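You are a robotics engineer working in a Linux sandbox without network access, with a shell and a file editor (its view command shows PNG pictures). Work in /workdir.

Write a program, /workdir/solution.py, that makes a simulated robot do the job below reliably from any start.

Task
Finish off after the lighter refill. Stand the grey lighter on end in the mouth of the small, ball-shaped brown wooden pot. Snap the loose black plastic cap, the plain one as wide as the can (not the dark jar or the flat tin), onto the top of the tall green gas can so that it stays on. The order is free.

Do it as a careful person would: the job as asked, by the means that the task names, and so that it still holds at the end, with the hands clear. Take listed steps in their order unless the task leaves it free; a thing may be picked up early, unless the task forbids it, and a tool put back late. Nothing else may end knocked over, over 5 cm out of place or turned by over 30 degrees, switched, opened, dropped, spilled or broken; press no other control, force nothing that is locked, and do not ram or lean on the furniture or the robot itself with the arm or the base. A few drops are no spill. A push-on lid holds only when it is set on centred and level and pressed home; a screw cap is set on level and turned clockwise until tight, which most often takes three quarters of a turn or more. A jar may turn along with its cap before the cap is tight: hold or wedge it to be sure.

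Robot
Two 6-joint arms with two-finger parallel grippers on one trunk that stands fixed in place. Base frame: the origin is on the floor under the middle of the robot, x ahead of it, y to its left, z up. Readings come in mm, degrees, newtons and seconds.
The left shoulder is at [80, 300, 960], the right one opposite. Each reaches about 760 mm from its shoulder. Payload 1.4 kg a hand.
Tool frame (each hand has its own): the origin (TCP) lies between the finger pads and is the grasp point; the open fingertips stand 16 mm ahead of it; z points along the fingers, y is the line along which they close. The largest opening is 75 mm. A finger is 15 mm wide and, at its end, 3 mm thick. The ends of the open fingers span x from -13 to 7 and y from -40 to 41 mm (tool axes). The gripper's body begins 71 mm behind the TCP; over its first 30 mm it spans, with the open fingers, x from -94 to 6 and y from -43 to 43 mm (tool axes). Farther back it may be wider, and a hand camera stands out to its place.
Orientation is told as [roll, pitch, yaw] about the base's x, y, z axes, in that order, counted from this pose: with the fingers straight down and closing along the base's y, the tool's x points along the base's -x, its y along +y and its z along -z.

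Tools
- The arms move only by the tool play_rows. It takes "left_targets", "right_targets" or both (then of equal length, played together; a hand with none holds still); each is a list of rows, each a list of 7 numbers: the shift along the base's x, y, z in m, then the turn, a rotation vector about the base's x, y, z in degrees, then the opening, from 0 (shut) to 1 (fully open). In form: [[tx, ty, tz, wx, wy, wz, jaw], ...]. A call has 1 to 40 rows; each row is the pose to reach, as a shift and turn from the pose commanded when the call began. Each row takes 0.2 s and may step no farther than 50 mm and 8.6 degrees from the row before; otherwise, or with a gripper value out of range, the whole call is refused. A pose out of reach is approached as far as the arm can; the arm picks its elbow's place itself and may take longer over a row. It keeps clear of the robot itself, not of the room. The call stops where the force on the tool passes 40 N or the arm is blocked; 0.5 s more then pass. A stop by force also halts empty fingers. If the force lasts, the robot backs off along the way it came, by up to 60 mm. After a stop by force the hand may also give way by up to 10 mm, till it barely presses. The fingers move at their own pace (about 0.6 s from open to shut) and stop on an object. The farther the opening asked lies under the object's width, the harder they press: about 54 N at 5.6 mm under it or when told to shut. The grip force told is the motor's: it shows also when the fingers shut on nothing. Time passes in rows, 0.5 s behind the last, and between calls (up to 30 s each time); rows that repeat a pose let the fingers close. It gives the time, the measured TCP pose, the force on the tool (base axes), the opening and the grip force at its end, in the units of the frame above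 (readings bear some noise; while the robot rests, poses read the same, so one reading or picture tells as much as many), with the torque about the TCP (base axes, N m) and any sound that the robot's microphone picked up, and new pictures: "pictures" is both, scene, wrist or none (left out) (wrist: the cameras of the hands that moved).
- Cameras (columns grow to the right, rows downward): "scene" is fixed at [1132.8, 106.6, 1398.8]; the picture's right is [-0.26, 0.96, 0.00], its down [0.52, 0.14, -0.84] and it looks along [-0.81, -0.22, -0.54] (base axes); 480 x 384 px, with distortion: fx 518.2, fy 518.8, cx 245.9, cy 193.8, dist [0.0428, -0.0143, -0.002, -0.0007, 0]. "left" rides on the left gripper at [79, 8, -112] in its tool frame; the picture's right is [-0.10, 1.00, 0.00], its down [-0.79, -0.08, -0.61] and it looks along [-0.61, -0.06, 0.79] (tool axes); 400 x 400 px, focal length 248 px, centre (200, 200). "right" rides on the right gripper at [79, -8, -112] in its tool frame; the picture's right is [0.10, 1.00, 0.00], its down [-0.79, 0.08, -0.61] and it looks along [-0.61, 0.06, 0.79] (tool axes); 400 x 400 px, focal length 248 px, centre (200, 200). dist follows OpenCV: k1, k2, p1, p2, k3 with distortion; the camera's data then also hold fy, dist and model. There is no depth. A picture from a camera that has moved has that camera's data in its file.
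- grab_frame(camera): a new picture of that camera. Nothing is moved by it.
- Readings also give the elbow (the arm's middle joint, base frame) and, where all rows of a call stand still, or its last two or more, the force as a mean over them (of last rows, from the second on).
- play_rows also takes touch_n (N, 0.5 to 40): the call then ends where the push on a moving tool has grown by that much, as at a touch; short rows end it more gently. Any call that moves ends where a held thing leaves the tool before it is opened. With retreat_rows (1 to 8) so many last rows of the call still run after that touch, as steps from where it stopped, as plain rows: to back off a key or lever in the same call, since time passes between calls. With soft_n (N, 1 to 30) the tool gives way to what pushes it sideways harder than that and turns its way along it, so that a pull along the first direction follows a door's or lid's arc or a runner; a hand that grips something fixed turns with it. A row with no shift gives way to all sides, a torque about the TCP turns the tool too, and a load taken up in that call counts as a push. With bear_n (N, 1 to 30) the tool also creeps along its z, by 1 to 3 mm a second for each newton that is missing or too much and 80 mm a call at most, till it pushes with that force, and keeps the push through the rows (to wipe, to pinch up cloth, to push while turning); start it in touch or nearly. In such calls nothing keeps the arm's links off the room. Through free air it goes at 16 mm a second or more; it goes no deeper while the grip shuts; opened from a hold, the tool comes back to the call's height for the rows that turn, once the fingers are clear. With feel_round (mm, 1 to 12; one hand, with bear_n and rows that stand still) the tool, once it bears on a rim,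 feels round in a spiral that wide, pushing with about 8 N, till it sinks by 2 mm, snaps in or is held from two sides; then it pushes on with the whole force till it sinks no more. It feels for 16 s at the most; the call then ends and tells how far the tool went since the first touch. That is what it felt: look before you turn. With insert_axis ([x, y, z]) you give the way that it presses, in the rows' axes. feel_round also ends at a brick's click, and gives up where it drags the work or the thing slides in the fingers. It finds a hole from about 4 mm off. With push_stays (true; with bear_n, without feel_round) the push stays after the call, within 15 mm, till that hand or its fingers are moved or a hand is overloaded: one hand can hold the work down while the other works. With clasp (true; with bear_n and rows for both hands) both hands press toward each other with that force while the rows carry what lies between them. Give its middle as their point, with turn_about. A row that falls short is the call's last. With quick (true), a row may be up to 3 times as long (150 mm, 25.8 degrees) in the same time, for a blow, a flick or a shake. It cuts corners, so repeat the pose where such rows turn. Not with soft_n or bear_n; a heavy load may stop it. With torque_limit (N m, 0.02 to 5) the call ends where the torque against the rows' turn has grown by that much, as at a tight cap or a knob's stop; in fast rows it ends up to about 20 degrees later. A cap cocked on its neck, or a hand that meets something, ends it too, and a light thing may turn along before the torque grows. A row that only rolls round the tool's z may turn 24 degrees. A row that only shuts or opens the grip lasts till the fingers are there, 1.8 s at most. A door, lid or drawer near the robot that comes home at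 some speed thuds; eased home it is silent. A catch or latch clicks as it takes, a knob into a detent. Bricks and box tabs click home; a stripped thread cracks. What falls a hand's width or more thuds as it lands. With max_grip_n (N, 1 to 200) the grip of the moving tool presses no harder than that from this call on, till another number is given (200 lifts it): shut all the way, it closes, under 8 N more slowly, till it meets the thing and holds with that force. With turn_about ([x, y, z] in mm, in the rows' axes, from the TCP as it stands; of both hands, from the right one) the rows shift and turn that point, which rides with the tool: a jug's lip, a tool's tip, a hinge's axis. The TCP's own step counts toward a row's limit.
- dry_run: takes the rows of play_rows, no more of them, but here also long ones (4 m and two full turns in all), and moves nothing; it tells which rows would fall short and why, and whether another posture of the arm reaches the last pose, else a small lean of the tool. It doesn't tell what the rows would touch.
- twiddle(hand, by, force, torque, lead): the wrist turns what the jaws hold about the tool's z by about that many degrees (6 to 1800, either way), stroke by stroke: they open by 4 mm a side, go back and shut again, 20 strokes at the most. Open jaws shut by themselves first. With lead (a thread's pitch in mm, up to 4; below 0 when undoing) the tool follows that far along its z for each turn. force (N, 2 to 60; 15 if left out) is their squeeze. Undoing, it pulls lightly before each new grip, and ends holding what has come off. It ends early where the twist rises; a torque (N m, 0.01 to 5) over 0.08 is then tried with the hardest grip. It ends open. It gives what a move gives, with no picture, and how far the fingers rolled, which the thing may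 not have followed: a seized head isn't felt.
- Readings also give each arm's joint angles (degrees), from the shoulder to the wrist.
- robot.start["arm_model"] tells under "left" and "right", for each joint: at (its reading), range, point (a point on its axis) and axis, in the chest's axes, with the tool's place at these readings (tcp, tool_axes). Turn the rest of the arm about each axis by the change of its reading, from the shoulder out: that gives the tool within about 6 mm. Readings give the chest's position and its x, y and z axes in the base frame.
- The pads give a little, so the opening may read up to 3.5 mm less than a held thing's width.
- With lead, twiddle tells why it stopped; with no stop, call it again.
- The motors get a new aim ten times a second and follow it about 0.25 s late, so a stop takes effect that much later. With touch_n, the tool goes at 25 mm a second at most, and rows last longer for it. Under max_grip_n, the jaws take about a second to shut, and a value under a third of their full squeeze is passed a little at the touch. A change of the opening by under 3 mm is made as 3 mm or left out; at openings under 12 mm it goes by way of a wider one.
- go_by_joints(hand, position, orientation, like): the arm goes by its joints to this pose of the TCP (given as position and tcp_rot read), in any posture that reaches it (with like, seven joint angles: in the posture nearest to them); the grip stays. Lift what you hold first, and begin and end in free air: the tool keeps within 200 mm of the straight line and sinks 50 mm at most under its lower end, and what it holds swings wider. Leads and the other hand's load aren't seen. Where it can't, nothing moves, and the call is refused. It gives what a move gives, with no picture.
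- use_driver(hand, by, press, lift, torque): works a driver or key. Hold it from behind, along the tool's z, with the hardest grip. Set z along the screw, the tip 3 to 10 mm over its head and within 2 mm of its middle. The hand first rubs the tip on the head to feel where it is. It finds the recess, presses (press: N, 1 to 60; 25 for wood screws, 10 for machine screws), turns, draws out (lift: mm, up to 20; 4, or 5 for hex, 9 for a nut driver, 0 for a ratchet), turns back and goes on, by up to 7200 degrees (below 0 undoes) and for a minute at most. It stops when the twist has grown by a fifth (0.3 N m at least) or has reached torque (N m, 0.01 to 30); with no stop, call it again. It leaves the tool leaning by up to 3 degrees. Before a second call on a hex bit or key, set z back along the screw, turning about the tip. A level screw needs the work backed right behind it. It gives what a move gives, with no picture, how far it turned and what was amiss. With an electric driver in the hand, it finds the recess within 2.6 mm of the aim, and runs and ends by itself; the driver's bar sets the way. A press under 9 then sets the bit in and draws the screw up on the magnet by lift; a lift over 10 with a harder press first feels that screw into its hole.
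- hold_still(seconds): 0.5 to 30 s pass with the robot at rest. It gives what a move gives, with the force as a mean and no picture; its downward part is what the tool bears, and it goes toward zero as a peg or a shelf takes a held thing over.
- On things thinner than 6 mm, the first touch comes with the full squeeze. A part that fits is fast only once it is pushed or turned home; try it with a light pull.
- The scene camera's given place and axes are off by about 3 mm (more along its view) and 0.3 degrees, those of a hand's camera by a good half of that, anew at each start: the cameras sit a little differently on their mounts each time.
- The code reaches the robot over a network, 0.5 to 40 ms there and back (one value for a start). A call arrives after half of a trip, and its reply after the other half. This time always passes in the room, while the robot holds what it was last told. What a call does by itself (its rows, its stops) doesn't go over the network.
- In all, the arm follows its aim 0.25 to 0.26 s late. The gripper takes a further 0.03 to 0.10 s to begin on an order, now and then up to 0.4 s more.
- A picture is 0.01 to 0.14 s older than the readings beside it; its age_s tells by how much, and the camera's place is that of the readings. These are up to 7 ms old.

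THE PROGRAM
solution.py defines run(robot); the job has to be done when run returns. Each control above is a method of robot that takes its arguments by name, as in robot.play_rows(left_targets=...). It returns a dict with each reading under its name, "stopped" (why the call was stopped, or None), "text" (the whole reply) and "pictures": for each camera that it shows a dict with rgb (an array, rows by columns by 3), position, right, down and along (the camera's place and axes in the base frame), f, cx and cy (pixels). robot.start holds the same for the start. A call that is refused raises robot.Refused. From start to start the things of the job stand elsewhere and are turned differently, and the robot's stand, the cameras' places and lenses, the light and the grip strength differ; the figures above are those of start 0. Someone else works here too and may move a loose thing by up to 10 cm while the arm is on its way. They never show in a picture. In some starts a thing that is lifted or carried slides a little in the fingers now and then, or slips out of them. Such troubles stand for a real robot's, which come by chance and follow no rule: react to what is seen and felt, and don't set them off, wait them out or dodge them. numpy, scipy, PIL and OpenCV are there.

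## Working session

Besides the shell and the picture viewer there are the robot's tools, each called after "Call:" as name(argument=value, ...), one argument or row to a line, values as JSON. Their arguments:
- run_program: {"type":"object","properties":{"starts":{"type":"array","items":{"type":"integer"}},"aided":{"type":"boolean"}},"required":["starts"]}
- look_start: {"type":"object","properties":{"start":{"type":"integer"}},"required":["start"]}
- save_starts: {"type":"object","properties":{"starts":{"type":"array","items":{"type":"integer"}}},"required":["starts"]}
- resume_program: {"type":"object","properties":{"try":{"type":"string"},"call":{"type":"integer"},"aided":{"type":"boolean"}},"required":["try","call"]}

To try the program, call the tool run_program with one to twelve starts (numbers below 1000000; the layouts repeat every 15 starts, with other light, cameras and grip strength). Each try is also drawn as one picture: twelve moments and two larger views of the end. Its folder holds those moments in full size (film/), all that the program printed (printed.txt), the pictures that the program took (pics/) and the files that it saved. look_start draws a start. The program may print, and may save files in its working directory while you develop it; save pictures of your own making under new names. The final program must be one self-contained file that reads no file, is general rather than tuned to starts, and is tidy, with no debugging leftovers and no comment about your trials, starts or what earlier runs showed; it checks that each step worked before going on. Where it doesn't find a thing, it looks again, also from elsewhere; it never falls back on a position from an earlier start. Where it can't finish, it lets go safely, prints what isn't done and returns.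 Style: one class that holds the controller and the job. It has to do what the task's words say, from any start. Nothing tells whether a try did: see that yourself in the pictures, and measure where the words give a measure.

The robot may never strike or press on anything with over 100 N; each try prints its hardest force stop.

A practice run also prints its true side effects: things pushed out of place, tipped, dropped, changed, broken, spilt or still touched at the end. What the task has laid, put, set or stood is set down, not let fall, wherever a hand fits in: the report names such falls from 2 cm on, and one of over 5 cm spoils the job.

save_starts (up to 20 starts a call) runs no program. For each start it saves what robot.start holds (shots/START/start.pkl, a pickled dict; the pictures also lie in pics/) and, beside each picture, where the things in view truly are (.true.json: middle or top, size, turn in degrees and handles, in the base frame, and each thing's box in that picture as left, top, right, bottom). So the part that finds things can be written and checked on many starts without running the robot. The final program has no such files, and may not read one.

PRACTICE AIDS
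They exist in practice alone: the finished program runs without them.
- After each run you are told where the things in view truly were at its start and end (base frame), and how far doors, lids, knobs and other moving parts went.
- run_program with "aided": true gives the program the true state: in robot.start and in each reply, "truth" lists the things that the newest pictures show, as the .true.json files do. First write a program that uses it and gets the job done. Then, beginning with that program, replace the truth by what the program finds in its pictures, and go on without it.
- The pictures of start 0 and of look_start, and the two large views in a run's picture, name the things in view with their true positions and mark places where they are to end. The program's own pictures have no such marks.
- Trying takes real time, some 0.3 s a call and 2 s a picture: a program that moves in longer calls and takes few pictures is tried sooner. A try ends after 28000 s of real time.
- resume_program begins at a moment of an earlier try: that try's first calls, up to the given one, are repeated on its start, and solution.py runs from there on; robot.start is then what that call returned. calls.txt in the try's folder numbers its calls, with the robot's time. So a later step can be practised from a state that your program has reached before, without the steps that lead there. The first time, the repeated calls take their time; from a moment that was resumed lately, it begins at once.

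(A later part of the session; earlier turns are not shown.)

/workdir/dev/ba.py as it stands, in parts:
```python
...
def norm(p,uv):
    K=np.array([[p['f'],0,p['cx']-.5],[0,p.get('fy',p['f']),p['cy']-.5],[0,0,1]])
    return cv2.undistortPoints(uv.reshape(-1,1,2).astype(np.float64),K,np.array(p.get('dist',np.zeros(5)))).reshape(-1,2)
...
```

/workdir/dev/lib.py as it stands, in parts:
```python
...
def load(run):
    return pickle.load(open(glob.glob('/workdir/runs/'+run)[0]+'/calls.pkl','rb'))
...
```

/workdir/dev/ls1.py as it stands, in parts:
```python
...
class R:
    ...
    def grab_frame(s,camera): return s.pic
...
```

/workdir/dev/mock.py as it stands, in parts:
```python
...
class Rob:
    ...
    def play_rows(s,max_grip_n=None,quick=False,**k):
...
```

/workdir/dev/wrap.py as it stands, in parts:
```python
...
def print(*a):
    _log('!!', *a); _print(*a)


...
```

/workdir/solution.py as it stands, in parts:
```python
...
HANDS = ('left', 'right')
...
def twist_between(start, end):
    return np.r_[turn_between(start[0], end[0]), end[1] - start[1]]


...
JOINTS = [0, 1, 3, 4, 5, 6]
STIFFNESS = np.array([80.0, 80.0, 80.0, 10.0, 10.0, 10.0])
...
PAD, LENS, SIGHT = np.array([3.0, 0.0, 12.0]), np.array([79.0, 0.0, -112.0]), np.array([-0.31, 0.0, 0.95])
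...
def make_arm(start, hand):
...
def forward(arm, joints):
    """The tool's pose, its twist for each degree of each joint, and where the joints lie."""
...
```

```bash
cd /workdir; sed -n 1,400p src/4_job.py
```

```text
THINGS = ('can', 'cap', 'pot', 'lighter', 'torch')
SLOTS = {'left': slice(0, 12), 'right': slice(12, 24), 'scene': slice(24, 30),
         **{name: slice(30 + 3 * i, 33 + 3 * i) for i, name in enumerate(THINGS)}}
JOINT_ERROR, TCP_ERROR = spread(1.5, 4.5, 5.5, 5.5, 3.0, 2.5), 9.0
LOCAL_ERROR = spread(0.7, 0.7, 0.7, 3.0, 3.0, 3.0)
UNKNOWN_PLACE = spread(15.0, 60.0, 60.0)
TRACK_MERIT = {'can': 0.45, 'cap': 0.45, 'pot': 0.5, 'lighter': 0.5, 'torch': 0.55}
SEARCH_MERIT = {'can': 0.55, 'cap': 0.8, 'pot': 0.62, 'lighter': 0.5, 'torch': 0.65}
JUDGES = {'lighter': lighter_likeness, 'pot': pot_likeness, 'cap': cap_likeness}
BULK = {'can': (27, CAP_SEAT + CAP_HEIGHT), 'cap': (27, CAP_HEIGHT), 'pot': (28, POT_HEIGHT),
        'lighter': (13, LIGHTER_LENGTH), 'torch': (12, 116)}  # radius and length
GRIP_FORCE = {'cap': 8, 'lighter': 20}
GRIP_WIDTH = {'cap': (38, 58), 'lighter': (18, 28)}
OPENING = {'cap': 75, 'lighter': 38}
LAST_OPENING = {'cap': 75, 'lighter': 28}  # low fingers that close from afar would gather up paper under the thing
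STANDING_WAYS = [(51.5, 0, pitch, lean) for lean in (0, 5, -5) for pitch in (-22, -24, -20)]
CARRYING_WAYS = list(itertools.product([37], (0, 180), (52, 48, 42, 30, 15, 0), (0, 5, -5, 9, -9)))
PRESSES = [(15, 1), (17, 1), (19, 2), (21, 2), (23, 3)]  # newtons, and rows for which they last
SURVEY = [np.array([x, y, TABLE]) for x in (520.0, 660.0) for y in (-300.0, -110.0, 80.0)]


class Job:
    """The controller and the job. A RuntimeError means that a step has to be tried again."""

    def __init__(self, robot):
        self.robot, self.reading = robot, robot.start
        self.arms = {hand: make_arm(robot.start, hand) for hand in HANDS}
        self.state = np.zeros(30 + 3 * len(THINGS))
        self.covariance = np.eye(len(self.state))
        self.covariance[SLOTS['scene'], SLOTS['scene']] = spread(0.25, 0.25, 0.25, 3.5, 3.5, 3.5)
        for hand, arm in self.arms.items():
            levers = forward(arm, arm.home)[1][3:] / TCP_ERROR
            joint_error = np.linalg.inv(np.linalg.inv(JOINT_ERROR) + levers.T @ levers)
            self.covariance[SLOTS[hand], SLOTS[hand]] = block_diag(joint_error, LOCAL_ERROR)
            arm.lag, arm.jaw, arm.sighted = np.zeros(6), 1.0, False
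            arm.load = arm.grip = arm.seat = arm.origin = None
            arm.mount, arm.mount_match = (np.eye(3), np.zeros(3)), 0.5
        self.places, self.hints, self.view = {}, {}, None
        self.random = np.random.default_rng(0)
        self.potted = self.capped = self.snapped = False  # the first two only until a look shows otherwise
        self.spots = []
        self.presses = 0

    # Where the hands are

    def joints(self, hand):
        return np.array(self.reading[hand + '_joint angles'])[JOINTS]

    def opening(self, hand):
        return self.reading[hand + '_grip_width']

    def read_pose(self, hand):
        axes = Rotation.from_euler('xyz', self.reading[hand + '_tcp_rot'], degrees=True).as_matrix() @ DOWNWARD
        return axes, np.array(self.reading[hand + '_position'], float)

    def error_map(self, hand, joints):
        """From a hand's slot of the state (joint offsets, then a local rest) to its twist off the readings."""
        return np.c_[forward(self.arms[hand], joints)[1], np.eye(6)]

    def tool(self, hand):
        """The best estimate of the true tool pose."""
        return nudge(self.read_pose(hand), self.error_map(hand, self.joints(hand)) @ self.state[SLOTS[hand]])

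    def fade(self, hand, kept):
        """Keep only a share of what is known about that part of a hand's error which changes with posture."""
        local = slice(SLOTS[hand].start + 6, SLOTS[hand].stop)
        self.state[local] *= kept
        self.covariance[local] *= kept
        self.covariance[:, local] *= kept
        self.covariance[local, local] += (1.02 - kept ** 2) * LOCAL_ERROR

    def offset(self, hand, joints):
        """The twist from the arm model's tool pose at some joint readings to the true one."""
        misfit = twist_between(forward(self.arms[hand], self.joints(hand))[0], self.read_pose(hand))
        return misfit + self.error_map(hand, joints) @ self.state[SLOTS[hand]]

    def solve(self, hand, pose, joints=None, margin=1.5):
        """The joint readings that give a true tool pose, or None if it is out of reach."""
        arm = self.arms[hand]
        if joints is None:
            joints = inverse(arm, pose, np.r_[self.bearing(hand, pose[1]), arm.home[1:]])[0]
        joints, miss = inverse(arm, nudge(pose, -self.offset(hand, joints)), joints, margin)
        return joints if miss < 1.5 else None

    def bearing(self, hand, point):
        return heading(point - self.arms[hand].points[0])

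    def in_reach(self, point):
        return any(np.hypot(*(point[:2] - arm.points[0][:2])) < REACH for arm in self.arms.values())

    # Moving

    def drive(self, hand, path, **options):
        """Play a path of joint angles, each led by the play that friction takes up."""
        arm, start = self.arms[hand], self.joints(hand)
        origin, lag, before = forward(arm, start + arm.lag)[0], arm.lag, start
        poses, pace = [origin], 3 if options.get('quick') else 1
        for joints in path:
            lag, before = np.clip(lag + 12 * (joints - before), -PLAY, PLAY), joints
            poses += between(poses[-1], forward(arm, joints + lag)[0], 48 * pace, 8.4 * pace)
        twists = np.array([twist_between(origin, pose) for pose in poses[1:] + poses[-1:]])
        rows = np.c_[twists[:, 3:] / 1000, twists[:, :3], np.full(len(twists), arm.jaw)]
        self.reading = self.robot.play_rows(**{hand + '_targets': rows.tolist()}, **options)
        self.snapped |= 'snap' in str(self.reading.get('heard'))
        short = before + lag - self.joints(hand)
        arm.lag = short if abs(short).max() > 3 else np.clip(short, -PLAY, PLAY)
        self.fade(hand, np.exp(-np.linalg.norm(self.joints(hand) - start) / 60))
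        stopped = self.reading['stopped']
        if stopped:
            arm.lag = np.zeros(6)
            self.reading = self.robot.hold_still(seconds=1.5)
        if arm.load and self.opening(hand) < GRIP_WIDTH[arm.load][0] - 6:
            raise RuntimeError(f'the {self.unload(hand)} slipped out of the fingers')
        if stopped:
            raise RuntimeError(f'the {hand} arm was stopped: {stopped}')

    def follow(self, hand, path):
        for first in range(0, len(path), 30):
            self.drive(hand, path[first:first + 30])

    def move(self, hand, goal, mm=22):
        """Go straight to a pose in steps of mm. The soft joints keep in step with each other only at a slow pace."""
        path = [self.joints(hand)]
        for pose in between(self.tool(hand), goal, mm, 5):
            joints = self.solve(hand, pose, path[-1])
            path += [] if joints is None else [joints]
        if joints is None:
            raise RuntimeError(f'the {hand} arm cannot reach')
        self.follow(hand, sweep(path, mm / 22))

    def aside(self, hand, joints, shift):
        """Joint readings for the tool shifted from where these have it; it may tilt to get there."""
        arm = self.arms[hand]
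        return inverse(arm, nudge(forward(arm, joints)[0], np.r_[0, 0, 0, shift]), joints, 1.5, 0.7)[0]

    def withdraw(self, hand, back, up):
        here = self.tool(hand)
        shifts = np.linspace(0, shifted(here, back, up)[1] - here[1], int(np.hypot(back, up) / 11) + 2)[1:]
        self.follow(hand, [self.aside(hand, self.joints(hand), shift) for shift in shifts])

    def set_jaw(self, hand, width, force=200):
        if self.arms[hand].jaw != width / 75:
            self.arms[hand].jaw = width / 75
            self.drive(hand, [self.joints(hand)] * 2, max_grip_n=force)

    def room(self, hand, joints, opening, ignore=()):
        """The least clearance of the arm and its load from the table, the lamp, the other hand and the things."""
        arm, balls = self.arms[hand], hand_balls(hand, opening)
        if arm.load:
            radius, length = BULK[arm.load]
            balls = np.r_[balls, [(*on_axis(arm.grip, z), radius) for z in np.linspace(radius, length - radius, 5)]]
        pose, _, points = forward(arm, joints)
        pose = nudge(pose, self.offset(hand, joints))
        balls[:, :3] = balls[:, :3] @ pose[0].T + pose[1]
        heights = balls[:, 2] - balls[:, 3] - TABLE
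        least = heights[balls[:, 3] == CAMERA_RADIUS].min() + 4 if 'table' in ignore else heights.min() + 4
        balls = np.r_[balls, np.c_[np.linspace(*points[2:4], 8), np.full(8, 42)]]
        least = min(least, (np.hypot(*np.maximum(LAMP - balls[:, :2], 0).T) - balls[:, 3]).min())
        if 'other hand' not in ignore:
            least = min(least, clearance(balls, on_axis(self.read_pose(other(hand)), -90), 95, 2000))
        for name, place in self.places.items():
            if name not in ignore:
                radius, length = BULK[name]
                if name == 'pot' and self.potted and not self.holder('lighter'):
                    length = POT_FLOOR + LIGHTER_LENGTH
                upright = abs(place[0][2, 2]) > 0.7
                for z in (length / 2,) if upright else np.linspace(10, length - 10, 3):
                    middle = on_axis(place, z)
                    top = middle[2] + (length / 2 if upright else min(radius, place[1][2] - TABLE))
                    least = min(least, clearance(balls, middle, radius, top))
        return least

    def feasible(self, hand, poses, opening, ignore=(), margin=4):
        """The least clearance over some poses, or minus infinity if one is out of easy reach."""
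        least = np.inf
        for pose in poses:
            joints = self.solve(hand, pose, margin=margin)
            if joints is None:
                return -np.inf
            least = min(least, self.room(hand, joints, opening, (*ignore, 'table', 'other hand')))
        return least

    def travel(self, hand, goal, height=TABLE + 120):
        """Rise to a height or as much above it as the known things need, swing across and come down at a pose."""
        ends, opening = [self.joints(hand), self.solve(hand, goal)], self.opening(hand)
        if ends[1] is None:
            raise RuntimeError(f'the {hand} arm cannot reach')
        enough = min(25, *(self.room(hand, joints, opening) - 2 for joints in ends))
        points, best = (self.tool(hand)[1], goal[1]), (-np.inf, None)
        height = height if 'can' in self.places else max(height, TABLE + 280)
        for inward, level in itertools.product((0, 70, 140), np.arange(height, max(TABLE + 320, height + 1), 45)):
            vias = [self.aside(hand, joints, max(level - point[2], 0) * UP - inward * along(self.bearing(hand, point)))
                    for joints, point in zip(ends, points)]
            path = sweep([ends[0], *vias, ends[1]])
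            best = max(best, (min(self.room(hand, joints, opening) for joints in path), path), key=lambda way: way[0])
            if best[0] >= enough:
                break
        if best[0] < min(enough, 5):
            raise RuntimeError(f'the {hand} arm finds no free way')
        self.follow(hand, best[1])

    def settle(self, hand, aim, check, point, tolerances):
        """Bring a point of the tool to where aim() has it, within tolerances ahead, sideways and in height.

        The big joints stick and slip by a millimetre or two, so the wrist alone makes the last steps.
        """
        for attempt in range(9):
            check()
            goal, here = aim(), self.tool(hand)
            scale = turn([0, 0, 90 - heading(goal[0][:, 1])]) / np.array(tolerances)[:, None]
            miss = scale @ (goal[0] @ point + goal[1] - here[0] @ point - here[1])
            askew = np.linalg.norm(turn_between(here[0], goal[0])) > 4
            if np.linalg.norm(miss) < 1 + 0.13 * attempt and not askew:
                return
            wrist = forward(self.arms[hand], self.joints(hand))[1][:, 3:5]
            effect = scale @ (wrist[3:] + np.radians(np.cross(wrist[:3].T, here[0] @ point)).T)
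            step = np.linalg.lstsq(effect, miss, rcond=None)[0]
            if askew or abs(step).max() > 2 or np.linalg.norm(miss - effect @ step) > 0.8 + 0.13 * attempt:
                self.move(hand, goal, mm=8)
            else:
                step = np.sign(step) * np.maximum(abs(step) - 0.1, 0)
                self.drive(hand, [self.joints(hand) + np.r_[0, 0, 0, step, 0]])
        raise RuntimeError(f'the {hand} hand does not settle')

    # Looking

    def look(self, camera):
        picture = self.robot.grab_frame(camera=camera)['pictures'][camera]
        if camera == 'scene':
            view = make_view(picture)
            view.told = view.camera
            return view
        arm, view = self.arms[camera], make_view(picture, camera, self.opening(camera))
        told = compose(invert(self.read_pose(camera)), view.camera)
        if self.opening(camera) > 73 and arm.mount_match < 0.9:
            fit = measure_mount(picture, told, self.opening(camera))
            if fit.match > arm.mount_match:
                arm.mount, arm.mount_match = invert(fit.pose), fit.match
        view.in_tool = compose(arm.mount, told)
        if arm.load:
            self.check_grip(view)
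        return view

    def check_grip(self, view):
        """Measure how the load sits in the fingers, then keep it out of the search for other things."""
        arm = self.arms[view.hand]
        view.camera = view.in_tool
        if arm.load == 'cap':
            squeeze = min((self.opening(view.hand) + 1.5) / 54, 1)
            oval = rings(*CAP_PROFILE) * [1.4 - 0.4 * squeeze, squeeze, 1]
            view.shapes['cap'] = [contour(oval, 'dark inside', bleed=0.45)]
        axes, foot = compose(self.tool(view.hand), arm.grip)
        if arm.load == 'cap' or axes[2, 2] < 0.7 or foot[2] > TABLE + POT_HEIGHT:
            steady = SimpleNamespace(pose=arm.seat, covariance=spread(0.3, 0.3, 0.3, 0.4, 0.4, 0.4))
            loose = SimpleNamespace(pose=arm.seat, covariance=spread(2, 5, 2, 5, 1, 5))
            fit = locate(view, arm.load, [arm.seat], 4, lambda pose: steady)
            slid = locate(view, arm.load, self.scatter(loose, 8, 2), 12, lambda pose: loose)
            end_on = arm.load == 'lighter' and arm.grip[0][2, 2] > 0
            if slid.merit > max(0.5, fit.merit + (0.4 if end_on else 0.15)):
                fit, arm.seat = slid, slid.pose
            if fit.merit > 0.45:
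                arm.grip = fit.pose
        blank_out(view, arm.load, arm.grip)

    def scatter(self, prior, count, scale=1):
        draws = self.random.multivariate_normal(np.zeros(6), prior.covariance, count)
        return [prior.pose] + [nudge(prior.pose, scale * twist) for twist in draws]

    def aim_camera(self, view):
        if view.hand:
            view.camera = compose(self.tool(view.hand), view.in_tool)
        else:
            view.camera = nudge(view.told, self.state[SLOTS['scene']])

    def expectation(self, view, name, pose, anew=False):
        """How far off a thing at the pose may appear, given all that is uncertain about it and the camera."""
        link, covariance = np.zeros((6, len(self.state))), self.covariance.copy()
        link[2:5, SLOTS[name]] = np.eye(3)
        if anew:
            covariance[SLOTS[name]] = covariance[:, SLOTS[name]] = 0
            covariance[SLOTS[name], SLOTS[name]] = UNKNOWN_PLACE
        pivot = self.tool(view.hand)[1] if view.hand else view.camera[1]
        lever = -np.eye(6)
        lever[3:, :3] = np.radians(np.cross(pose[1] - pivot, np.eye(3))).T
        own = self.error_map(view.hand, self.joints(view.hand)) if view.hand else np.eye(6)
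        link[:, SLOTS[view.hand or 'scene']] = lever @ own
        tilt = 1.2 if name == 'lighter' or pose[1][2] > TABLE + 100 else 0.4
        noise = spread(tilt, tilt, 1, 0.5, 0.5, 0.5)
        sight = pose[1] - view.camera[1]
        noise[3:, 3:] += np.outer(sight, sight) * (3e-5 * np.linalg.norm(sight) + 0.003) ** 2
        return SimpleNamespace(pose=pose, link=link, state=covariance, covariance=link @ covariance @ link.T + noise)

    def learn(self, name, fit):
        """Condition the hands' errors and the things' places on a fit."""
        prior = fit.prior
        gain = prior.state @ prior.link.T @ np.linalg.inv(prior.covariance)
        self.covariance = prior.state - gain @ (prior.covariance - fit.covariance) @ gain.T
        self.covariance = (self.covariance + self.covariance.T) / 2
        change = gain @ fit.twist
        self.state[:30] += change[:30]
        for hand, arm in self.arms.items():
            arm.limits = np.clip(arm.range, *(EASY_RANGE - self.state[SLOTS[hand]][:6]))
        self.places[name] = prior.pose
        for thing, pose in self.places.items():
            self.places[thing] = nudge(pose, np.r_[0, 0, change[SLOTS[thing]], 0])

    def match(self, view, name):
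        """The best fit of a thing around its known place."""
        self.aim_camera(view)
        prior = self.expectation(view, name, self.places[name])
        doubt = np.sqrt(prior.covariance.diagonal()[3:].max())
        return locate(view, name, self.scatter(prior, 24 if doubt > 8 else 3), 2.5 * doubt + 4, lambda pose: prior)

    def track(self, view, name):
        """Confirm a thing at its known place."""
        fit = self.match(view, name)
        if fit.merit > TRACK_MERIT[name] and fit.surprise < 5:
            self.learn(name, fit)
            return True
        return False

    def search(self, view, name, near=None, reach=130):
        """Look for a thing all over the table, or within reach of a point."""
        self.aim_camera(view)
        spots = np.stack(np.meshgrid(*(np.arange(low + 20, high, 45) for low, high in TABLE_AREA.T)), 2).reshape(-1, 2)
        spots = spots[[name == 'torch' or self.in_reach(spot) for spot in spots]]
        if near is not None:
            spots = spots[np.hypot(*(spots - near[:2]).T) < reach + 30]
        if name == 'lighter':
            spots = spots[np.linalg.norm(np.c_[spots, np.full(len(spots), TABLE)] - view.camera[1], axis=1) < 500]
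            guesses = [lying(spot, yaw, LIGHTER_HALF) for spot in spots for yaw in range(0, 360, 10)]
        else:
            guesses = [standing(spot) for spot in spots]
        if view.hand and name != 'lighter':
            priors, guesses = [self.expectation(view, name, guess) for guess in guesses], []
            tilt_and_height = np.array([1, 1, 0, 0, 0, 1])
            for prior in priors:
                prior.covariance *= np.outer(tilt_and_height, tilt_and_height)
                guesses += self.scatter(prior, 4)

        def expect(pose):
            rest = lying(pose[1], heading(pose[0][:, 2]), LIGHTER_HALF) if name == 'lighter' else standing(pose[1])
            return self.expectation(view, name, rest, anew=True)

        fit = locate(view, name, guesses, 28, expect, JUDGES.get(name))
        if fit.merit < SEARCH_MERIT[name] or name != 'torch' and not self.in_reach(fit.pose[1]):
            return False
        if any(np.hypot(*(fit.pose[1] - pose[1])[:2]) < 30 for thing, pose in self.places.items() if thing != name):
            return False
        self.learn(name, fit)
        if name == 'torch':  # a plain rod's outline can slip along itself
            self.assume(name, self.places[name], 18)
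        return True

    def observe(self, camera, wanted=()):
        """Take a picture, confirm the known things in it and seek the wanted ones. Returns those seen."""
        view = self.view = self.look(camera)
        if self.capped and not self.holder('cap'):
            bare = self.match(view, 'can').merit if 'can' in self.places else 0
            view.shapes['can'] = CAPPED_CAN
            if bare and bare > self.match(view, 'can').merit + 0.1:
                view.shapes['can'] = SHAPES['can']
        known = [name for name in THINGS if name in self.places]
        if view.hand and not self.arms[camera].sighted:
            known.sort(key=lambda name: -self.match(view, name).merit)
        seen = [name for name in known if self.track(view, name)]
        for name in THINGS:
            near = self.places[name][1] if name in self.places else None
            missed = name == 'can' and name in known and name not in seen and self.match(view, name).shown > 0.4
            if (missed or name in wanted and name not in seen) and self.search(view, name, near):
                seen.append(name)
        if view.hand and seen:
            self.arms[camera].sighted = True
        return seen

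    def watch(self, hand, name):
        """Look at a thing that the hand is about to work on; it has to be where it was, at least once it is at rest."""
        before = self.places[name]
        for wanted in ((), (name,)):
            seen = name in self.observe(hand, wanted)
            if seen and np.linalg.norm(self.places[name][1] - before[1]) < 20:
                return
            if not wanted:
                self.reading = self.robot.hold_still(seconds=2)
                self.fade(hand, 0.5)
                self.assume(name, before, 8)
        if not seen:
            self.forget(name)
        raise RuntimeError(f'the {name} is not where it was')

    def forget(self, name):
        self.hints[name] = self.places.pop(name)[1]

    def overlook(self, hand, point, wanted=()):
        """Look down on a point of the table from high up, as steeply as the arm can. Returns what is seen."""
        for pitch in range(6, 52, 3):
            axes = attitude(self.bearing(hand, point), pitch)
            lens, sight = axes @ LENS, axes @ SIGHT
            pose = axes, np.r_[point[:2], TABLE] + sight * (235 + lens[2]) / sight[2] - lens
```

```bash
cd /workdir; sed -n 400,790p src/4_job.py
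```

```text
            pose = axes, np.r_[point[:2], TABLE] + sight * (235 + lens[2]) / sight[2] - lens
            if self.feasible(hand, [pose], 75) > 40:
                self.park(other(hand))
                self.travel(hand, pose, TABLE + 170)
                self.set_jaw(hand, 75)
                return self.observe(hand, wanted)
        return []

    def find(self, name):
        """Make sure that a thing's place is known, looking from one place after another."""
        if name in self.places or name != 'lighter' and name in self.observe('scene', [name]):
            return
        hint = self.hints.get(name, self.places['can'][1] - [0, 50, 0] if 'can' in self.places else SURVEY[1])
        hand = 'left' if self.arms['right'].load else 'right'
        for point in [hint] + sorted(SURVEY, key=lambda point: np.linalg.norm((point - hint)[:2])):
            if name in self.overlook(hand, point, {name, 'can', 'torch'} - set(self.places)):
                return
        raise RuntimeError(f'the {name} is not to be seen')

    def park(self, hand):
        point, side = self.tool(hand)[1], 1 if hand == 'left' else -1
        if point[0] > 420 or point[1] * side < 230 or point[2] < TABLE + 100:
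            self.travel(hand, (attitude(0, 8), np.array([340.0, 260 * side, TABLE + 200])), TABLE + 170)

    # Grasping

    def take(self, hand, name, grasp, standoffs, tolerances):
        """Come at a thing by steps, correcting by sight, then grip it and lift it a little."""
        arm = self.arms[hand]
        self.set_jaw(hand, OPENING[name])
        self.travel(hand, shifted(grasp(), *standoffs[0]))
        self.watch(hand, name)
        for standoff in standoffs[1:]:
            if self.feasible(hand, [grasp()], OPENING[name], (name,), 1.5) < 0:
                raise RuntimeError(f'the way to the {name} is blocked')
            self.move(hand, shifted(grasp(), *standoff), mm=15)
            if any(standoff):
                self.watch(hand, name)
        self.set_jaw(hand, LAST_OPENING[name])
        self.settle(hand, grasp, lambda: self.watch(hand, name), PAD, tolerances)
        axes, foot = self.places[name]
        axes = turn([0, 0, heading(grasp()[0][:, 1]) - 90]) if name == 'cap' else axes
        self.set_jaw(hand, 0, GRIP_FORCE[name])
        grip = compose(invert(self.tool(hand)), (axes, foot))
        if not GRIP_WIDTH[name][0] < self.opening(hand) < GRIP_WIDTH[name][1]:
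            self.forget(name)
            self.set_jaw(hand, OPENING[name])
            self.withdraw(hand, 0, 50)
            raise RuntimeError(f'the fingers missed the {name}')
        arm.load, arm.origin = name, (axes, foot)
        arm.grip = arm.seat = grip[0], grip[1] - [0, on_axis(grip, BULK[name][1] / 2)[1], 0]
        self.forget(name)
        self.withdraw(hand, 0, 30)
        self.look(hand)

    def unload(self, hand):
        name, self.arms[hand].load = self.arms[hand].load, None
        self.hints[name] = self.tool(hand)[1]
        return name

    def release(self, hand, width, back=0.0, up=50.0):
        """Open the fingers and take them away. What they held is taken to stay where it is."""
        self.unload(hand)
        self.set_jaw(hand, width)
        self.withdraw(hand, back, up)

    def set_down(self, hand, spot):
        arm, name = self.arms[hand], self.arms[hand].load

        def over(height):
            return shifted(compose(spot, invert(arm.grip)), up=height)

        self.travel(hand, over(35), TABLE + 70)
        self.observe(hand)
        self.move(hand, over(-2.5), mm=6)
        self.release(hand, min(OPENING[name] + 6, 75), 15, 55)

    def assume(self, name, pose, doubt):
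        self.places[name] = pose
        self.covariance[SLOTS[name]] = self.covariance[:, SLOTS[name]] = 0
        self.covariance[SLOTS[name], SLOTS[name]] = spread(doubt, doubt, doubt)

    def holder(self, name):
        return next((hand for hand in HANDS if self.arms[hand].load == name), None)

    def holding_at(self, hand, point, yaw):
        """The tool pose at the given heading that has its load upright with its foot at the point."""
        axes, foot = self.arms[hand].grip
        axis = axes[:, 2]
        pitch = np.degrees(np.arctan2(-axis[0], -axis[2]))
        lean = np.degrees(np.arcsin(axis[1]))
        tool = attitude(yaw, pitch, lean)
        return tool, point - tool @ foot

    # The cap

    def cap_grasp(self, yaw, pitch):
        return pinch(self.places['cap'][1] + 12 * UP, yaw, pitch)

    def pitches_over_can(self, hand, pitches, heights, opening):
        """Those pitches at which the fingertips reach all these heights on the can's axis."""
        can = self.places['can'][1]
        return [pitch for pitch in pitches if self.feasible(
            hand, [pinch(can + z * UP, self.bearing(hand, can), pitch) for z in heights], opening, ('can',), 3) > 0]

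    def fetch_cap(self):
        self.find('can')
        try:
            self.find('cap')
        except RuntimeError:
            self.capped = True  # it may be on the can after all
            raise
        can, cap, plans = self.places['can'][1], self.places['cap'][1], []
        for hand in HANDS:
            reaches = self.pitches_over_can(hand, range(32, 56, 4), (CAP_SEAT + 12, CAP_SEAT + 45), 75)
            for pitch in (40, 44, 48, 52):
                if pitch in reaches:
                    for swing in (0, -15, 15, -30, 30):
                        yaw = self.bearing(hand, cap) + swing
                        grasp = self.cap_grasp(yaw, pitch)
                        room = self.feasible(hand, [grasp, shifted(grasp, 25, 60)], 75, ('cap',), 3)
                        spare = min(pitch - reaches[0], 8) + 3 * (hand == 'left')
                        plans.append((min(room, 15) + spare - 0.05 * (abs(swing) + pitch), hand, yaw, pitch))
        merit, hand, yaw, pitch = max(plans, default=(-np.inf,) * 4)
        if merit < 0:
            raise RuntimeError('the cap is out of reach')
        self.prepare(hand, (can + cap) / 2)
        self.take(hand, 'cap', lambda: self.cap_grasp(yaw, pitch), [(35, 75), (10, 40), (0, 0)], (3, 3, 3))

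    def prepare(self, hand, point):
        """Get the other arm out of the way, and have this one's error measured before it comes near a point."""
        self.park(other(hand))
        if not self.arms[hand].sighted:
            self.overlook(hand, point)

    def seat_cap(self, hand):
        self.find('can')

        def over(height):
            can = self.places['can'][1]
            return self.holding_at(hand, can + height * UP, self.bearing(hand, can))

        def check():
            self.watch(hand, 'can')

        goal, self.capped, self.snapped = over(CAN_TOP + 22), True, False
        self.travel(hand, goal, goal[1][2])
        check()
        self.move(hand, over(CAN_TOP + 6), mm=10)
        check()
        for height, tolerances in ((CAP_SEAT + 16, (2.5, 2, 4)), (CAP_SEAT + 7, (1.5, 1.2, 3))):
            self.move(hand, over(height), mm=6)
            self.settle(hand, lambda: over(height), check, self.arms[hand].grip[1], tolerances)
        self.move(hand, over(CAP_SEAT - 1), mm=4)
        self.look(hand)
        self.release(hand, 75, 55, 25)
        self.check_cap(hand)

    def check_cap(self, hand):
        """See that the cap sits on the can, level and centred."""
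        self.watch(hand, 'can')
        self.assume('cap', standing(self.places['can'][1], CAP_SEAT), 1.0)
        self.capped = shoulder_hidden(self.view, self.places['can']) and self.match(self.view, 'cap').merit > 0.3
        del self.places['cap']
        if not self.capped:
            raise RuntimeError('the cap is not on the can')

    def press_cap(self):
        """One short push with the shut fingertips; the joints are bent for it just as the force will bend them back."""
        self.find('can')
        can, top = self.places['can'][1], CAP_SEAT + CAP_HEIGHT
        plans = [(pitch, hand) for hand in HANDS
                 for pitch in self.pitches_over_can(hand, range(16, 62, 3), (top + 1, top + 26), 0)]
        if not plans:
            raise RuntimeError('the can is out of reach')
        pitch, hand = min(plans)
        axes, tip = attitude(self.bearing(hand, can), pitch), np.array([5.0, 0.0, 16.0])

        def over(height):
            return axes, self.places['can'][1] + (top + height) * UP - axes @ tip

        def check():
            self.watch(hand, 'can')

        self.prepare(hand, can)
        self.travel(hand, shifted(over(25), 30), TABLE + 240)
        self.set_jaw(hand, 75)
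        self.check_cap(hand)
        self.set_jaw(hand, 0)
        self.move(hand, over(18), mm=12)
        while not self.snapped and self.presses < len(PRESSES):
            check()
            self.move(hand, over(5), mm=6)
            self.settle(hand, lambda: over(5), check, tip, (2.5, 2, 2.5))
            joints, here = self.joints(hand), self.tool(hand)
            jacobian = forward(self.arms[hand], joints)[1]
            sink = np.degrees(jacobian[5] + np.radians(np.cross(jacobian[:3].T, here[0] @ tip))[:, 2]) / 1000
            force, rows = PRESSES[self.presses]
            self.presses += 1
            bent = joints - np.degrees(sink * force / STIFFNESS)
            touch = joints + 0.4 * (bent - joints)
            self.drive(hand, [touch] + [bent] * rows + [joints, self.aside(hand, joints, 12 * UP)], quick=True)
        self.move(hand, shifted(over(25), 30), mm=10)
        self.set_jaw(hand, 75)
        self.check_cap(hand)
        self.park(hand)
        if not self.snapped:
            raise RuntimeError('the cap does not snap')

    def advance_cap(self):
        if self.holder('cap'):
            self.seat_cap(self.holder('cap'))
        elif self.capped:
            self.press_cap()
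        else:
            self.fetch_cap()
        return self.capped and self.snapped

    # The lighter

    def lighter_grasp(self, pose, distance, flip, pitch, lean):
        point = on_axis(pose, distance) - (4.3 - 0.27 * abs(lean)) * UP
        return pinch(point, heading(pose[0][:, 2]) + flip, pitch, lean)

    def lighter_ways(self, hand, place, ways, margin=2.5):
        """Those ways to take the lighter that are free and in reach, the best first."""
        rated = []
        for way in ways:
            grasp = self.lighter_grasp(place, *way)
            room = self.feasible(hand, [grasp, shifted(grasp, up=50)], OPENING['lighter'], ('lighter',), margin)
            if room > 3:
                rated.append((min(room, 11) - 0.7 * abs(way[3]) + 0.02 * abs(way[2]), way))
        return [way for _, way in sorted(rated, reverse=True)]

    def plan_lighter(self):
        """A hand and a way to take the lighter for standing it up, or else for laying it down better."""
        for way in self.lighter_ways('right', self.places['lighter'], STANDING_WAYS):
            return 'right', way
        self.seek_spots()
        place = self.places['lighter']
        for hand in HANDS[::-1]:
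            for way in self.lighter_ways(hand, place, CARRYING_WAYS):
                if self.choose_spot(hand, compose(invert(self.lighter_grasp(place, *way)), place), 4):
                    return hand, way
        raise RuntimeError('the lighter is out of reach')

    def fetch_lighter(self):
        self.find('lighter')
        hand, way = self.plan_lighter()
        self.prepare(hand, self.places['lighter'][1])
        self.take(hand, 'lighter', lambda: self.lighter_grasp(self.places['lighter'], *way),
                  [(25 * (way[2] > 20), 65), (0, 25), (0, 5)], (4, 2, 1))

    def seek_spots(self):
        """Find bare places where the lighter can lie across the right arm's reach and be taken for standing it up."""
        self.overlook('right', np.array([520.0, -270.0, TABLE]), ['pot'])
        self.aim_camera(self.view)
        xs, ys = np.arange(400.0, 620, 2), np.arange(-480.0, -40, 2)
        bare, options = bare_table(self.view, xs, ys), []
        for i, j, swing in itertools.product(range(10, 80, 5), range(20, len(ys) - 20, 10), (86, 93, 79, -86, -93)):
            middle = np.array([xs[i], ys[j], TABLE])
            yaw = self.bearing('right', middle) + swing
            ends = np.round([i, j] + np.outer([-17, 0, 17], along(yaw)[:2])).astype(int)
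            border = bare[tuple(ends.T)].min()
            if border > 20:
                cost = 0.4 * xs[i] + 0.03 * abs(ys[j] + 260) - min(border, 42)
                cost += 0.5 * abs(abs(swing) - 86) + 5 * (swing < 0)
                options.append((cost, lying(middle - 40 * along(yaw), yaw, LIGHTER_HALF)))
        options.sort(key=lambda option: option[0])
        good = (spot for _, spot in options if self.feasible('right', [
            shifted(self.lighter_grasp(spot, *STANDING_WAYS[0]), up=up) for up in (0, 50)], 45, ('lighter',), 3) > 15)
        self.spots = list(itertools.islice(good, 40))

    def choose_spot(self, hand, grip, margin, tilt=0):
        """The best bare place at which this grip can lay the lighter down, one end first by tilt, or None."""
        for axes, foot in self.spots:
            spot = axes @ turn([0, tilt, 0]), foot + max(LIGHTER_BODY * np.sin(np.radians(tilt)), 0) * UP
            poses = [shifted(compose(spot, invert(grip)), up=up) for up in (0, 35)]
            if self.feasible(hand, poses, 45, ('lighter',), margin) > 8:
                return spot
        return None

    def lay_lighter(self, hand):
        for margin, tilt in ((4, 0), (2, 0), (2, 4), (2, -4), (2, 8), (2, -8), (2, 13), (2, -13)):
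            spot = self.choose_spot(hand, self.arms[hand].grip, margin, tilt)
            if spot:
                self.set_down(hand, spot)
                self.assume('lighter', lying(spot[1], heading(spot[0][:, 2]), LIGHTER_HALF), 5)
                return self.watch(hand, 'lighter')
        raise RuntimeError('there is no room to turn the lighter')

    def stand_lighter(self, hand):
        self.find('pot')
        arm, pot = self.arms[hand], self.places['pot'][1]
        plans = []
        for swing in (0, 15, -15, 30, -30, 45, -45):
            yaw = self.bearing(hand, pot) + swing
            poses = [shifted(self.holding_at(hand, pot + z * UP, yaw), back)
                     for z, back in ((POT_FLOOR + 2, 0), (65, 0), (65, 50))]
            plans.append((min(self.feasible(hand, poses, 40, ('pot',), 3), 18) - 0.05 * abs(swing), yaw))
        room, yaw = max(plans)
        if room < 0:
            raise RuntimeError('the pot is out of reach')

        def over(height, back=0.0):
            return shifted(self.holding_at(hand, self.places['pot'][1] + height * UP, yaw), back)

        goal, self.potted = over(POT_HEIGHT + 12, 55), True
        self.travel(hand, goal, goal[1][2] - 40)
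        self.watch(hand, 'pot')
        for height in (POT_HEIGHT + 9, POT_FLOOR + 17):
            self.move(hand, over(height), mm=10)
            self.settle(hand, lambda: over(height), lambda: self.watch(hand, 'pot'), arm.grip[1], (2, 1.5, 5))
        self.move(hand, over(POT_FLOOR + 1), mm=5)
        self.release(hand, 55, 65, 20)

    def check_lighter(self):
        """See from above that the lighter fills the pot's dark mouth."""
        self.find('pot')
        self.overlook('right', self.places['pot'][1])
        self.potted = mouth_light(self.view, self.places['pot']) > 0.65
        if not self.potted:
            raise RuntimeError('the lighter is not in the pot')

    def advance_lighter(self):
        hand = self.holder('lighter')
        if hand and self.arms[hand].grip[0][2, 2] < -0.2:
            self.stand_lighter(hand)
        elif hand:
            self.lay_lighter(hand)
        elif self.potted:
            self.check_lighter()
            return True
        else:
            self.fetch_lighter()
        return False

    # The whole job

    def let_go(self, hand):
        """Put the load back where it was taken from, or else straight down."""
        arm = self.arms[hand]
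        with contextlib.suppress(RuntimeError, self.robot.Refused):
            if arm.load:
                self.set_down(hand, arm.origin)
        with contextlib.suppress(RuntimeError, self.robot.Refused):
            if arm.load:
                axes, foot = compose(self.tool(hand), arm.grip)
                self.withdraw(hand, 0, TABLE - (SHAPES[arm.load][0].points @ axes.T + foot)[:, 2].min())
        with contextlib.suppress(RuntimeError, self.robot.Refused):
            if arm.load:
                self.release(hand, 75)

    def persist(self, advance):
        """Advance a part of the job step by step until it is done or has met too many setbacks."""
        setbacks = 0
        for _ in range(30):
            try:
                if advance():
                    return True
            except (RuntimeError, self.robot.Refused) as trouble:
                print(f'Setback: {trouble}.')
                setbacks += 1
                if setbacks > 6:
                    break
        for hand in HANDS:
            self.let_go(hand)
        return False

    def run(self):
        self.observe('scene', ['can', 'pot', 'cap', 'torch'])
        if not self.persist(self.advance_lighter):
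            print('Not done: the lighter does not stand in the pot.')
        if not self.persist(self.advance_cap):
            print('Not done: the cap is not snapped onto the can.')
        for hand in HANDS:
            with contextlib.suppress(RuntimeError, self.robot.Refused):
                self.park(hand)


def run(robot):
    Job(robot).run()
```

```bash
cd /workdir; cat dev/mkt.py; cat dev/wrap.py; cat runs/048_start776843/printed.txt | cut -c1-330 | tail -40; tail -32 runs/048_start776843/calls.txt | cut -c1-150
```

```text
"""mkt.py run "[(gap_extra,[N,...]),...]" : tap experiment to resume just before the tap; prints the call to resume at"""
import sys,pickle,numpy as np
L=pickle.load(open(f'/workdir/runs/{sys.argv[1]}/calls.pkl','rb'))
i,k=next((i,k) for i,(n,k,o) in enumerate(L['calls']) if k.get('quick'))
rows=np.array(k['left_targets']); print('resume at',i); print(rows.round(3))
per=(rows[1]-rows[0])/9; base=rows[1]-15*per
open('/workdir/solution.py','w').write(f'''
import numpy as np
PER=np.array({per.tolist()}); BASE=np.array({base.tolist()}); PLAN={sys.argv[2]}
def run(robot):
    def truth():
        T={{t['name']:t for t in robot.grab_frame(camera='scene')['truth']}}
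        return np.array(T['paper tissue strip']['own_corners'])[:,:2],np.array(T['butane can']['centre'][:2]),T['butane can']['yaw']
    a=truth(); out=[]; up=np.array([0,0,.001,0,0,0,0])
    for gap,forces in PLAN:
        if gap: robot.play_rows(left_targets=[(up*gap).tolist()]*2)
        o=robot.play_rows(left_targets=[(BASE+PER*f-up*gap).tolist() for f in forces]+[(up*0).tolist(),(up*(12-gap)).tolist(),(up*(12-gap)).tolist()],quick=True)
        s=('SNAP' if 'snap' in str(o.get('heard')) else '')+(' STOP' if o['stopped'] else '')
        if o['stopped']: out.append(f'{{gap}}{{forces}} {{s}}'); break
        robot.play_rows(left_targets=[(up*-6).tolist(),(up*-12).tolist(),(up*-12).tolist()])
        b=truth(); out.append(f'{{gap}}{{forces}} c{{np.linalg.norm(a[0]-b[0],axis=1).max():.0f}}/{{np.linalg.norm(a[1]-b[1]):.0f}}/{{b[2]-a[2]:.0f}} {{s}}'); a=b
    print('; '.join(out))
''')


# ---- dev wrapper
import pickle as _pk, time as _time, traceback as _tb
_NAMES = {'can': 'butane can', 'cap': 'can cap', 'pot': 'small wooden pot', 'lighter': 'pocket lighter', 'torch': 'pocket torch'}
_LOG = []
def _log(*a):
    _LOG.append(' '.join(str(x) for x in a))
def _r(v, n=1):
    return np.round(np.array(v, float), n).tolist()


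class _Rob:
    def __init__(s, robot):
        s.r, s.start, s.Refused, s.calls, s.truth, s.t = robot, robot.start, robot.Refused, [], {}, 0
        s.note(robot.start)
    def note(s, o):
        for t in o.get('truth') or []:
            s.truth[t['name']] = t
        s.t = o.get('t', s.t)
    def __getattr__(s, name):
        def call(**k):
            o = getattr(s.r, name)(**k)
            s.calls.append((name, k, o)); s.note(o)
            if name != 'grab_frame':
                h = 'left' if 'left_targets' in k else 'right'
                rows = k.get(h + '_targets') or []
                _log(f'#{len(s.calls)} t={s.t} {name} {h} n={len(rows)}', {a: b for a, b in k.items() if 'targets' not in a} or '', o[h + '_position'], o[h + '_tcp_rot'], 'w', o[h + '_grip_width'], 'F', o[h + '_force'], o['stopped'] or '', o.get('heard') or '')
            return o
        return call


class Dev(Job):
    def __init__(s, robot):
        s.shots = []; s.moves = []
        super().__init__(robot)
    def look(s, camera):
        s._ov = []
        s.shots.append([len(s.robot.calls) + 1, camera, None, s._ov])
        v = super().look(camera)
        s.shots[-1][2] = np.clip(np.square(v.image) - 8, 0, 255).astype(np.uint8)
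        return v
    def draw(s, view, name, fit, ok):
        if hasattr(fit, 'pose'):
            s._ov.append((name, ok, fit.merit, [project(view, p)[0] for _, p, _ in outline(view, view.shapes[name], fit.pose)]))
    def tr(s, name):
        t = s.robot.truth.get(_NAMES[name])
        return t
    def say(s, how, view, name, ok):
        fit = _LAST[0]
        msg = f'   [{len(s.robot.calls)} {view.hand or "scene"}] {how} {name} {"ok" if ok else "NO"} merit {fit.merit:.2f}'
        if hasattr(fit, 'pose'):
            msg += f' m {fit.match:.2f} sh {fit.shown:.2f} sur {fit.surprise:.1f} tw {_r(fit.twist[3:])}'
        if name in s.places:
            p = s.places[name]
            c = on_axis(p, BULK[name][1] / 2)
            msg += f' at {_r(c)}'
            if name == 'lighter': msg += f' hd {heading(p[0][:, 2]):.1f}'
            t = s.tr(name)
            if t and 'centre' in t:
                msg += f' err {_r((c - t["centre"])[:2])} true {t["centre"]} tilt {t.get("tilt")}'
                if name == 'lighter': msg += f' {t["yaw"] + 90}'
        if how == 'search' or name == s.focus or s.focus is None and (ok or fit.shown > 0.15) and name != "torch": _log(msg)
    def track(s, view, name):
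        ok = super().track(view, name); s.say('track', view, name, ok); s._ov.append((name, ok) + _LAST[1]); return ok
    def search(s, view, name, *a, **k):
        ok = super().search(view, name, *a, **k); s.say('search', view, name, ok); s._ov.append((name, ok) + _LAST[1]); return ok
    def drive(s, hand, path, **k):
        j0 = s.joints(hand)
        try:
            return super().drive(hand, path, **k)
        finally:
            arm = s.arms[hand]
            _LOG[-1] += f' | miss {_r(twist_between(forward(arm, path[-1])[0], forward(arm, s.joints(hand))[0])[3:])}'
            s.moves.append((hand, j0, path[-1], s.joints(hand), len(path), k))
    def check_cap(s, hand):
        _log('== check_cap')
        try:
            return super().check_cap(hand)
        finally:
            _log(f'   ONCAN {s.capped} merit {_LAST[0].merit:.2f}')
    focus = None
    def watch(s, hand, name, *a, **k):
        s.focus = name
        try:
            return super().watch(hand, name, *a, **k)
        finally:
            s.focus = None
    def check_grip(s, view):
        arm = s.arms[view.hand]; name = arm.load; seat = arm.seat
        try:
            return super().check_grip(view)
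        finally:
            fit = _LAST[0]; s._ov.append((name, fit.merit > .45) + _LAST[1])
            _log(f'   [{len(s.robot.calls)}] grip {name} merit {fit.merit:.2f}', f'steady {_PREV[0].merit:.2f}', f'tw {_r(fit.twist)}' if hasattr(fit, 'pose') else '', 'SLID' if arm.seat is not seat else '', 'foot', _r(arm.grip[1]), 'pitch', _r(np.degrees(np.arctan2(-arm.grip[0][0, 2], -arm.grip[0][2, 2]))), s.trs(name, compose(s.tool(view.hand), arm.grip)))
    def trs(s, name, p):
        t = s.tr(name)
        return f'err {_r(on_axis(p, BULK[name][1] / 2) - t["centre"])} true {t["centre"]} tilt {t["tilt"]}' if t else ''


def _trace(name):
    def f(s, *a, **k):
        _log('==', name, [x for x in a if isinstance(x, str)])
        return getattr(Job, name)(s, *a, **k)
    setattr(Dev, name, f)
for _n in 'find take release fetch_cap seat_cap press_cap fetch_lighter seek_spots set_down let_go check_lighter lay_lighter stand_lighter settle overlook recover review'.split():
    if hasattr(Job, _n): _trace(_n)

_LAST = [None, None]; _PREV = [None]
_locate = locate
def locate(view, name, *a, **k):
    _PREV[0] = _LAST[0]
    fit = _LAST[0] = _locate(view, name, *a, **k)
    _LAST[1] = (fit.merit, [project(view, p)[0] for _, p, _ in outline(view, view.shapes[name], fit.pose)] if hasattr(fit, 'pose') else [])
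    return fit

_print = print
def print(*a):
    _log('!!', *a); _print(*a)


def run(robot):
    rob = _Rob(robot); job = Dev(rob); t0 = _time.process_time()
    try:
        job.run()
        job.observe('scene')
    except Exception:
        print(_tb.format_exc())
    finally:
        _print('t', rob.t, 'calls', len(rob.calls), 'pics', len(job.shots), 'cpu', round(_time.process_time() - t0))
        open('log.txt', 'w').write('\n'.join(_LOG) + '\n')
        _pk.dump(dict(start=robot.start, calls=rob.calls, moves=job.moves), open('calls.pkl', 'wb'))
        _pk.dump(job.shots, open('shots.pkl', 'wb'))
room [np.float64(34.38401738056643), np.float64(34.36927977492462), np.float64(34.343270203388556)] [ 43.03824955  46.66467222 105.55991327 -46.25102199  90.59747959
  -0.33005281]
   can [500.0, 112.0, 857.0] 0 cap [500.0, 112.0, 960.0] tissue [[427.0, -143.0, 760.0], [522.0, -143.0, 760.0], [546.0, 195.0, 771.0], [441.0, 179.0, 763.0]]
   can [500.0, 111.0, 857.0] 0 cap [501.0, 110.0, 960.0] tissue [[427.0, -143.0, 760.0], [522.0, -143.0, 760.0], [546.0, 195.0, 771.0], [441.0, 179.0, 763.0]]
DRY left hand would fall short: row 8, 9 (row 8: the arm would meet the other arm; short by 9.0 mm and 2.0 degrees; another posture of the arm reaches the last pose)
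right hand would fall short: row 7, 8 (row 7: the arm would meet the other arm; short by 9.0 mm and 2.0 degrees; another posture of the arm reaches the last pose)
0 3 None None [('left', [0.0, 0.1, 0.2, 0.4, 0.6, -2.8], [0.2, 0.2, -1.1]), ('right', [0.5, -0.4, 0.1, 0.6, 1.0, 2.9], [-1.0, -0.7, -2.6])]
   can [501.0, 111.0, 858.0] 1 cap [502.0, 110.0, 961.0] tissue [[427.0, -143.0, 760.0], [523.0, -143.0, 760.0], [545.0, 196.0, 771.0], [441.0, 179.0, 762.0]]
4 7 None None [('left', [0.1, 0.5, 0.2, -0.8, 1.8, -2.6], [-1.1, 0.7, 3.1]), ('right', [1.2, -1.1, -0.1, 2.4, 2.3, 7.7], [-3.8, -3.7, -5.1])]
   can [502.0, 112.0, 861.0] 1 cap [502.0, 110.0, 964.0] tissue [[427.0, -143.0, 760.0], [523.0, -143.0, 760.0], [545.0, 196.0, 771.0], [441.0, 179.0, 762.0]]
8 11 stopped in row 3 (right hand): the arm was blocked; the commanded pose is now the measured one None [('left', [0.0, -0.4, 0.2, 1.6, 0.8, 1.1], [0.2, -0.7, 0.1]), ('right', [-0.3, -0.0, 0.1, 0.6, 0.2, 0.8], [-1.8, -1.9, 0.6])]
   can [502.0, 110.0, 857.0] 0 cap [502.0, 110.0, 960.0] tissue [[428.0, -142.0, 760.0], [523.0, -142.0, 760.0], [545.0, 196.0, 771.0], [441.0, 180.0, 764.0]]
   can [502.0, 110.0, 857.0] 0 cap [501.0, 110.0, 960.0] tissue [[428.0, -142.0, 760.0], [523.0, -142.0, 760.0], [545.0, 196.0, 771.0], [441.0, 180.0, 764.0]]
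t 88.8 calls 64 pics 27 cpu 9
34 58.3 s play_rows
35 64.7 s play_rows
36 64.7 s grab_frame
37 68.2 s play_rows
38 68.2 s grab_frame
39 71.3 s play_rows
40 71.3 s grab_frame
41 71.6 s grab_frame
42 74.7 s play_rows
43 74.7 s grab_frame
44 77.4 s play_rows
45 77.4 s grab_frame
46 77.8 s grab_frame
47 79.5 s play_rows
48 79.5 s grab_frame
49 79.6 s grab_frame
50 79.6 s grab_frame
51 79.7 s dry_run
52 80.8 s play_rows
53 80.9 s grab_frame
54 80.9 s grab_frame
55 82.1 s play_rows
56 82.1 s grab_frame
57 82.2 s grab_frame
58 83.8 s play_rows
59 83.9 s grab_frame
60 83.9 s grab_frame
61 85.1 s play_rows
62 86.5 s play_rows
63 88.8 s play_rows
64 88.8 s grab_frame
65 88.9 s grab_frame
```

```bash
cd /workdir; cat > dev/mkh2.py <<'EOF'
"""mkh2.py RUN CALL PLAN : two-hand pulses, to resume at CALL (right grips can, left 6 mm over cap). PLAN = list of lists of (left N, right N)"""
import sys,pickle,glob
L=pickle.load(open(f'/workdir/runs/{sys.argv[1]}/calls.pkl','rb'))
S={k:L['start'][k] for k in ('arm_model','chest position')}
o=[c[2] for c in L['calls'][:int(sys.argv[2])] if c[0]=='play_rows'][-1]
J={h:o[h+'_joint angles'] for h in ('left','right')}
src=''.join(open(f).read() for f in sorted(glob.glob('/workdir/src/*.py'))[:3])
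open('/workdir/solution.py','w').write(src+f'S={S!r}\nJ0={J!r}\nPLAN={sys.argv[3]}\n'+'''
def run(robot):
    arms={h:make_arm(S,h) for h in HANDS}; J={h:np.array(J0[h])[JOINTS] for h in HANDS}; cmd=dict(J)
    def truth():
        T={t['name']:t for t in robot.grab_frame(camera='scene')['truth']}
        return np.array(T['paper tissue strip']['own_corners'])[:,:2],np.array(T['butane can']['centre']),T['butane can']['tilt'],T['can cap']['centre'][2]-T['butane can']['centre'][2]
    def bent(h,f):
        pose,jac,_=forward(arms[h],J[h]); point=np.array([5.,0,16]) if h=='left' else PAD
        rise=np.degrees(jac[5]+np.radians(np.cross(jac[:3].T,pose[0]@point))[:,2])/1000
        return J[h]+np.degrees(rise*(f if h=='right' else -f)/STIFFNESS)
    a=truth()
    for P in PLAN:
        k={}
        for i,h in enumerate(HANDS):
            origin=forward(arms[h],cmd[h])[0]
            T=np.array([twist_between(origin,forward(arms[h],bent(h,p[i]))[0]) for p in P])
            k[h+'_targets']=np.c_[T[:,3:]/1000,T[:,:3],np.zeros(len(T))].tolist(); cmd[h]=bent(h,P[-1][i])
        r=robot.play_rows(**k,quick=True); b=truth()
        now={h:np.array(r[h+'_joint angles'])[JOINTS] for h in HANDS}
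        if r['stopped']: cmd=now
        print(P if P is PLAN[0] or P!=last else '"',f'tissue {np.linalg.norm(a[0]-b[0],axis=1).max():.0f} can',b[1].astype(int).tolist(),b[2],b[3],'dz',[round(forward(arms[h],now[h])[0][1][2]-forward(arms[h],J[h])[0][1][2]) for h in HANDS],r['stopped'] or '',r.get('heard') or '','SHORT' if 'short' in r['text'] else ''); a=b; last=P
''')
EOF
python3 dev/mkh2.py 048_start776843 50 "[[(0,2),(0,2)]]+[[(6,6),(15,11),(0,2),(-3,2),(-3,2)]]*6"
```

```text
(no output)
```

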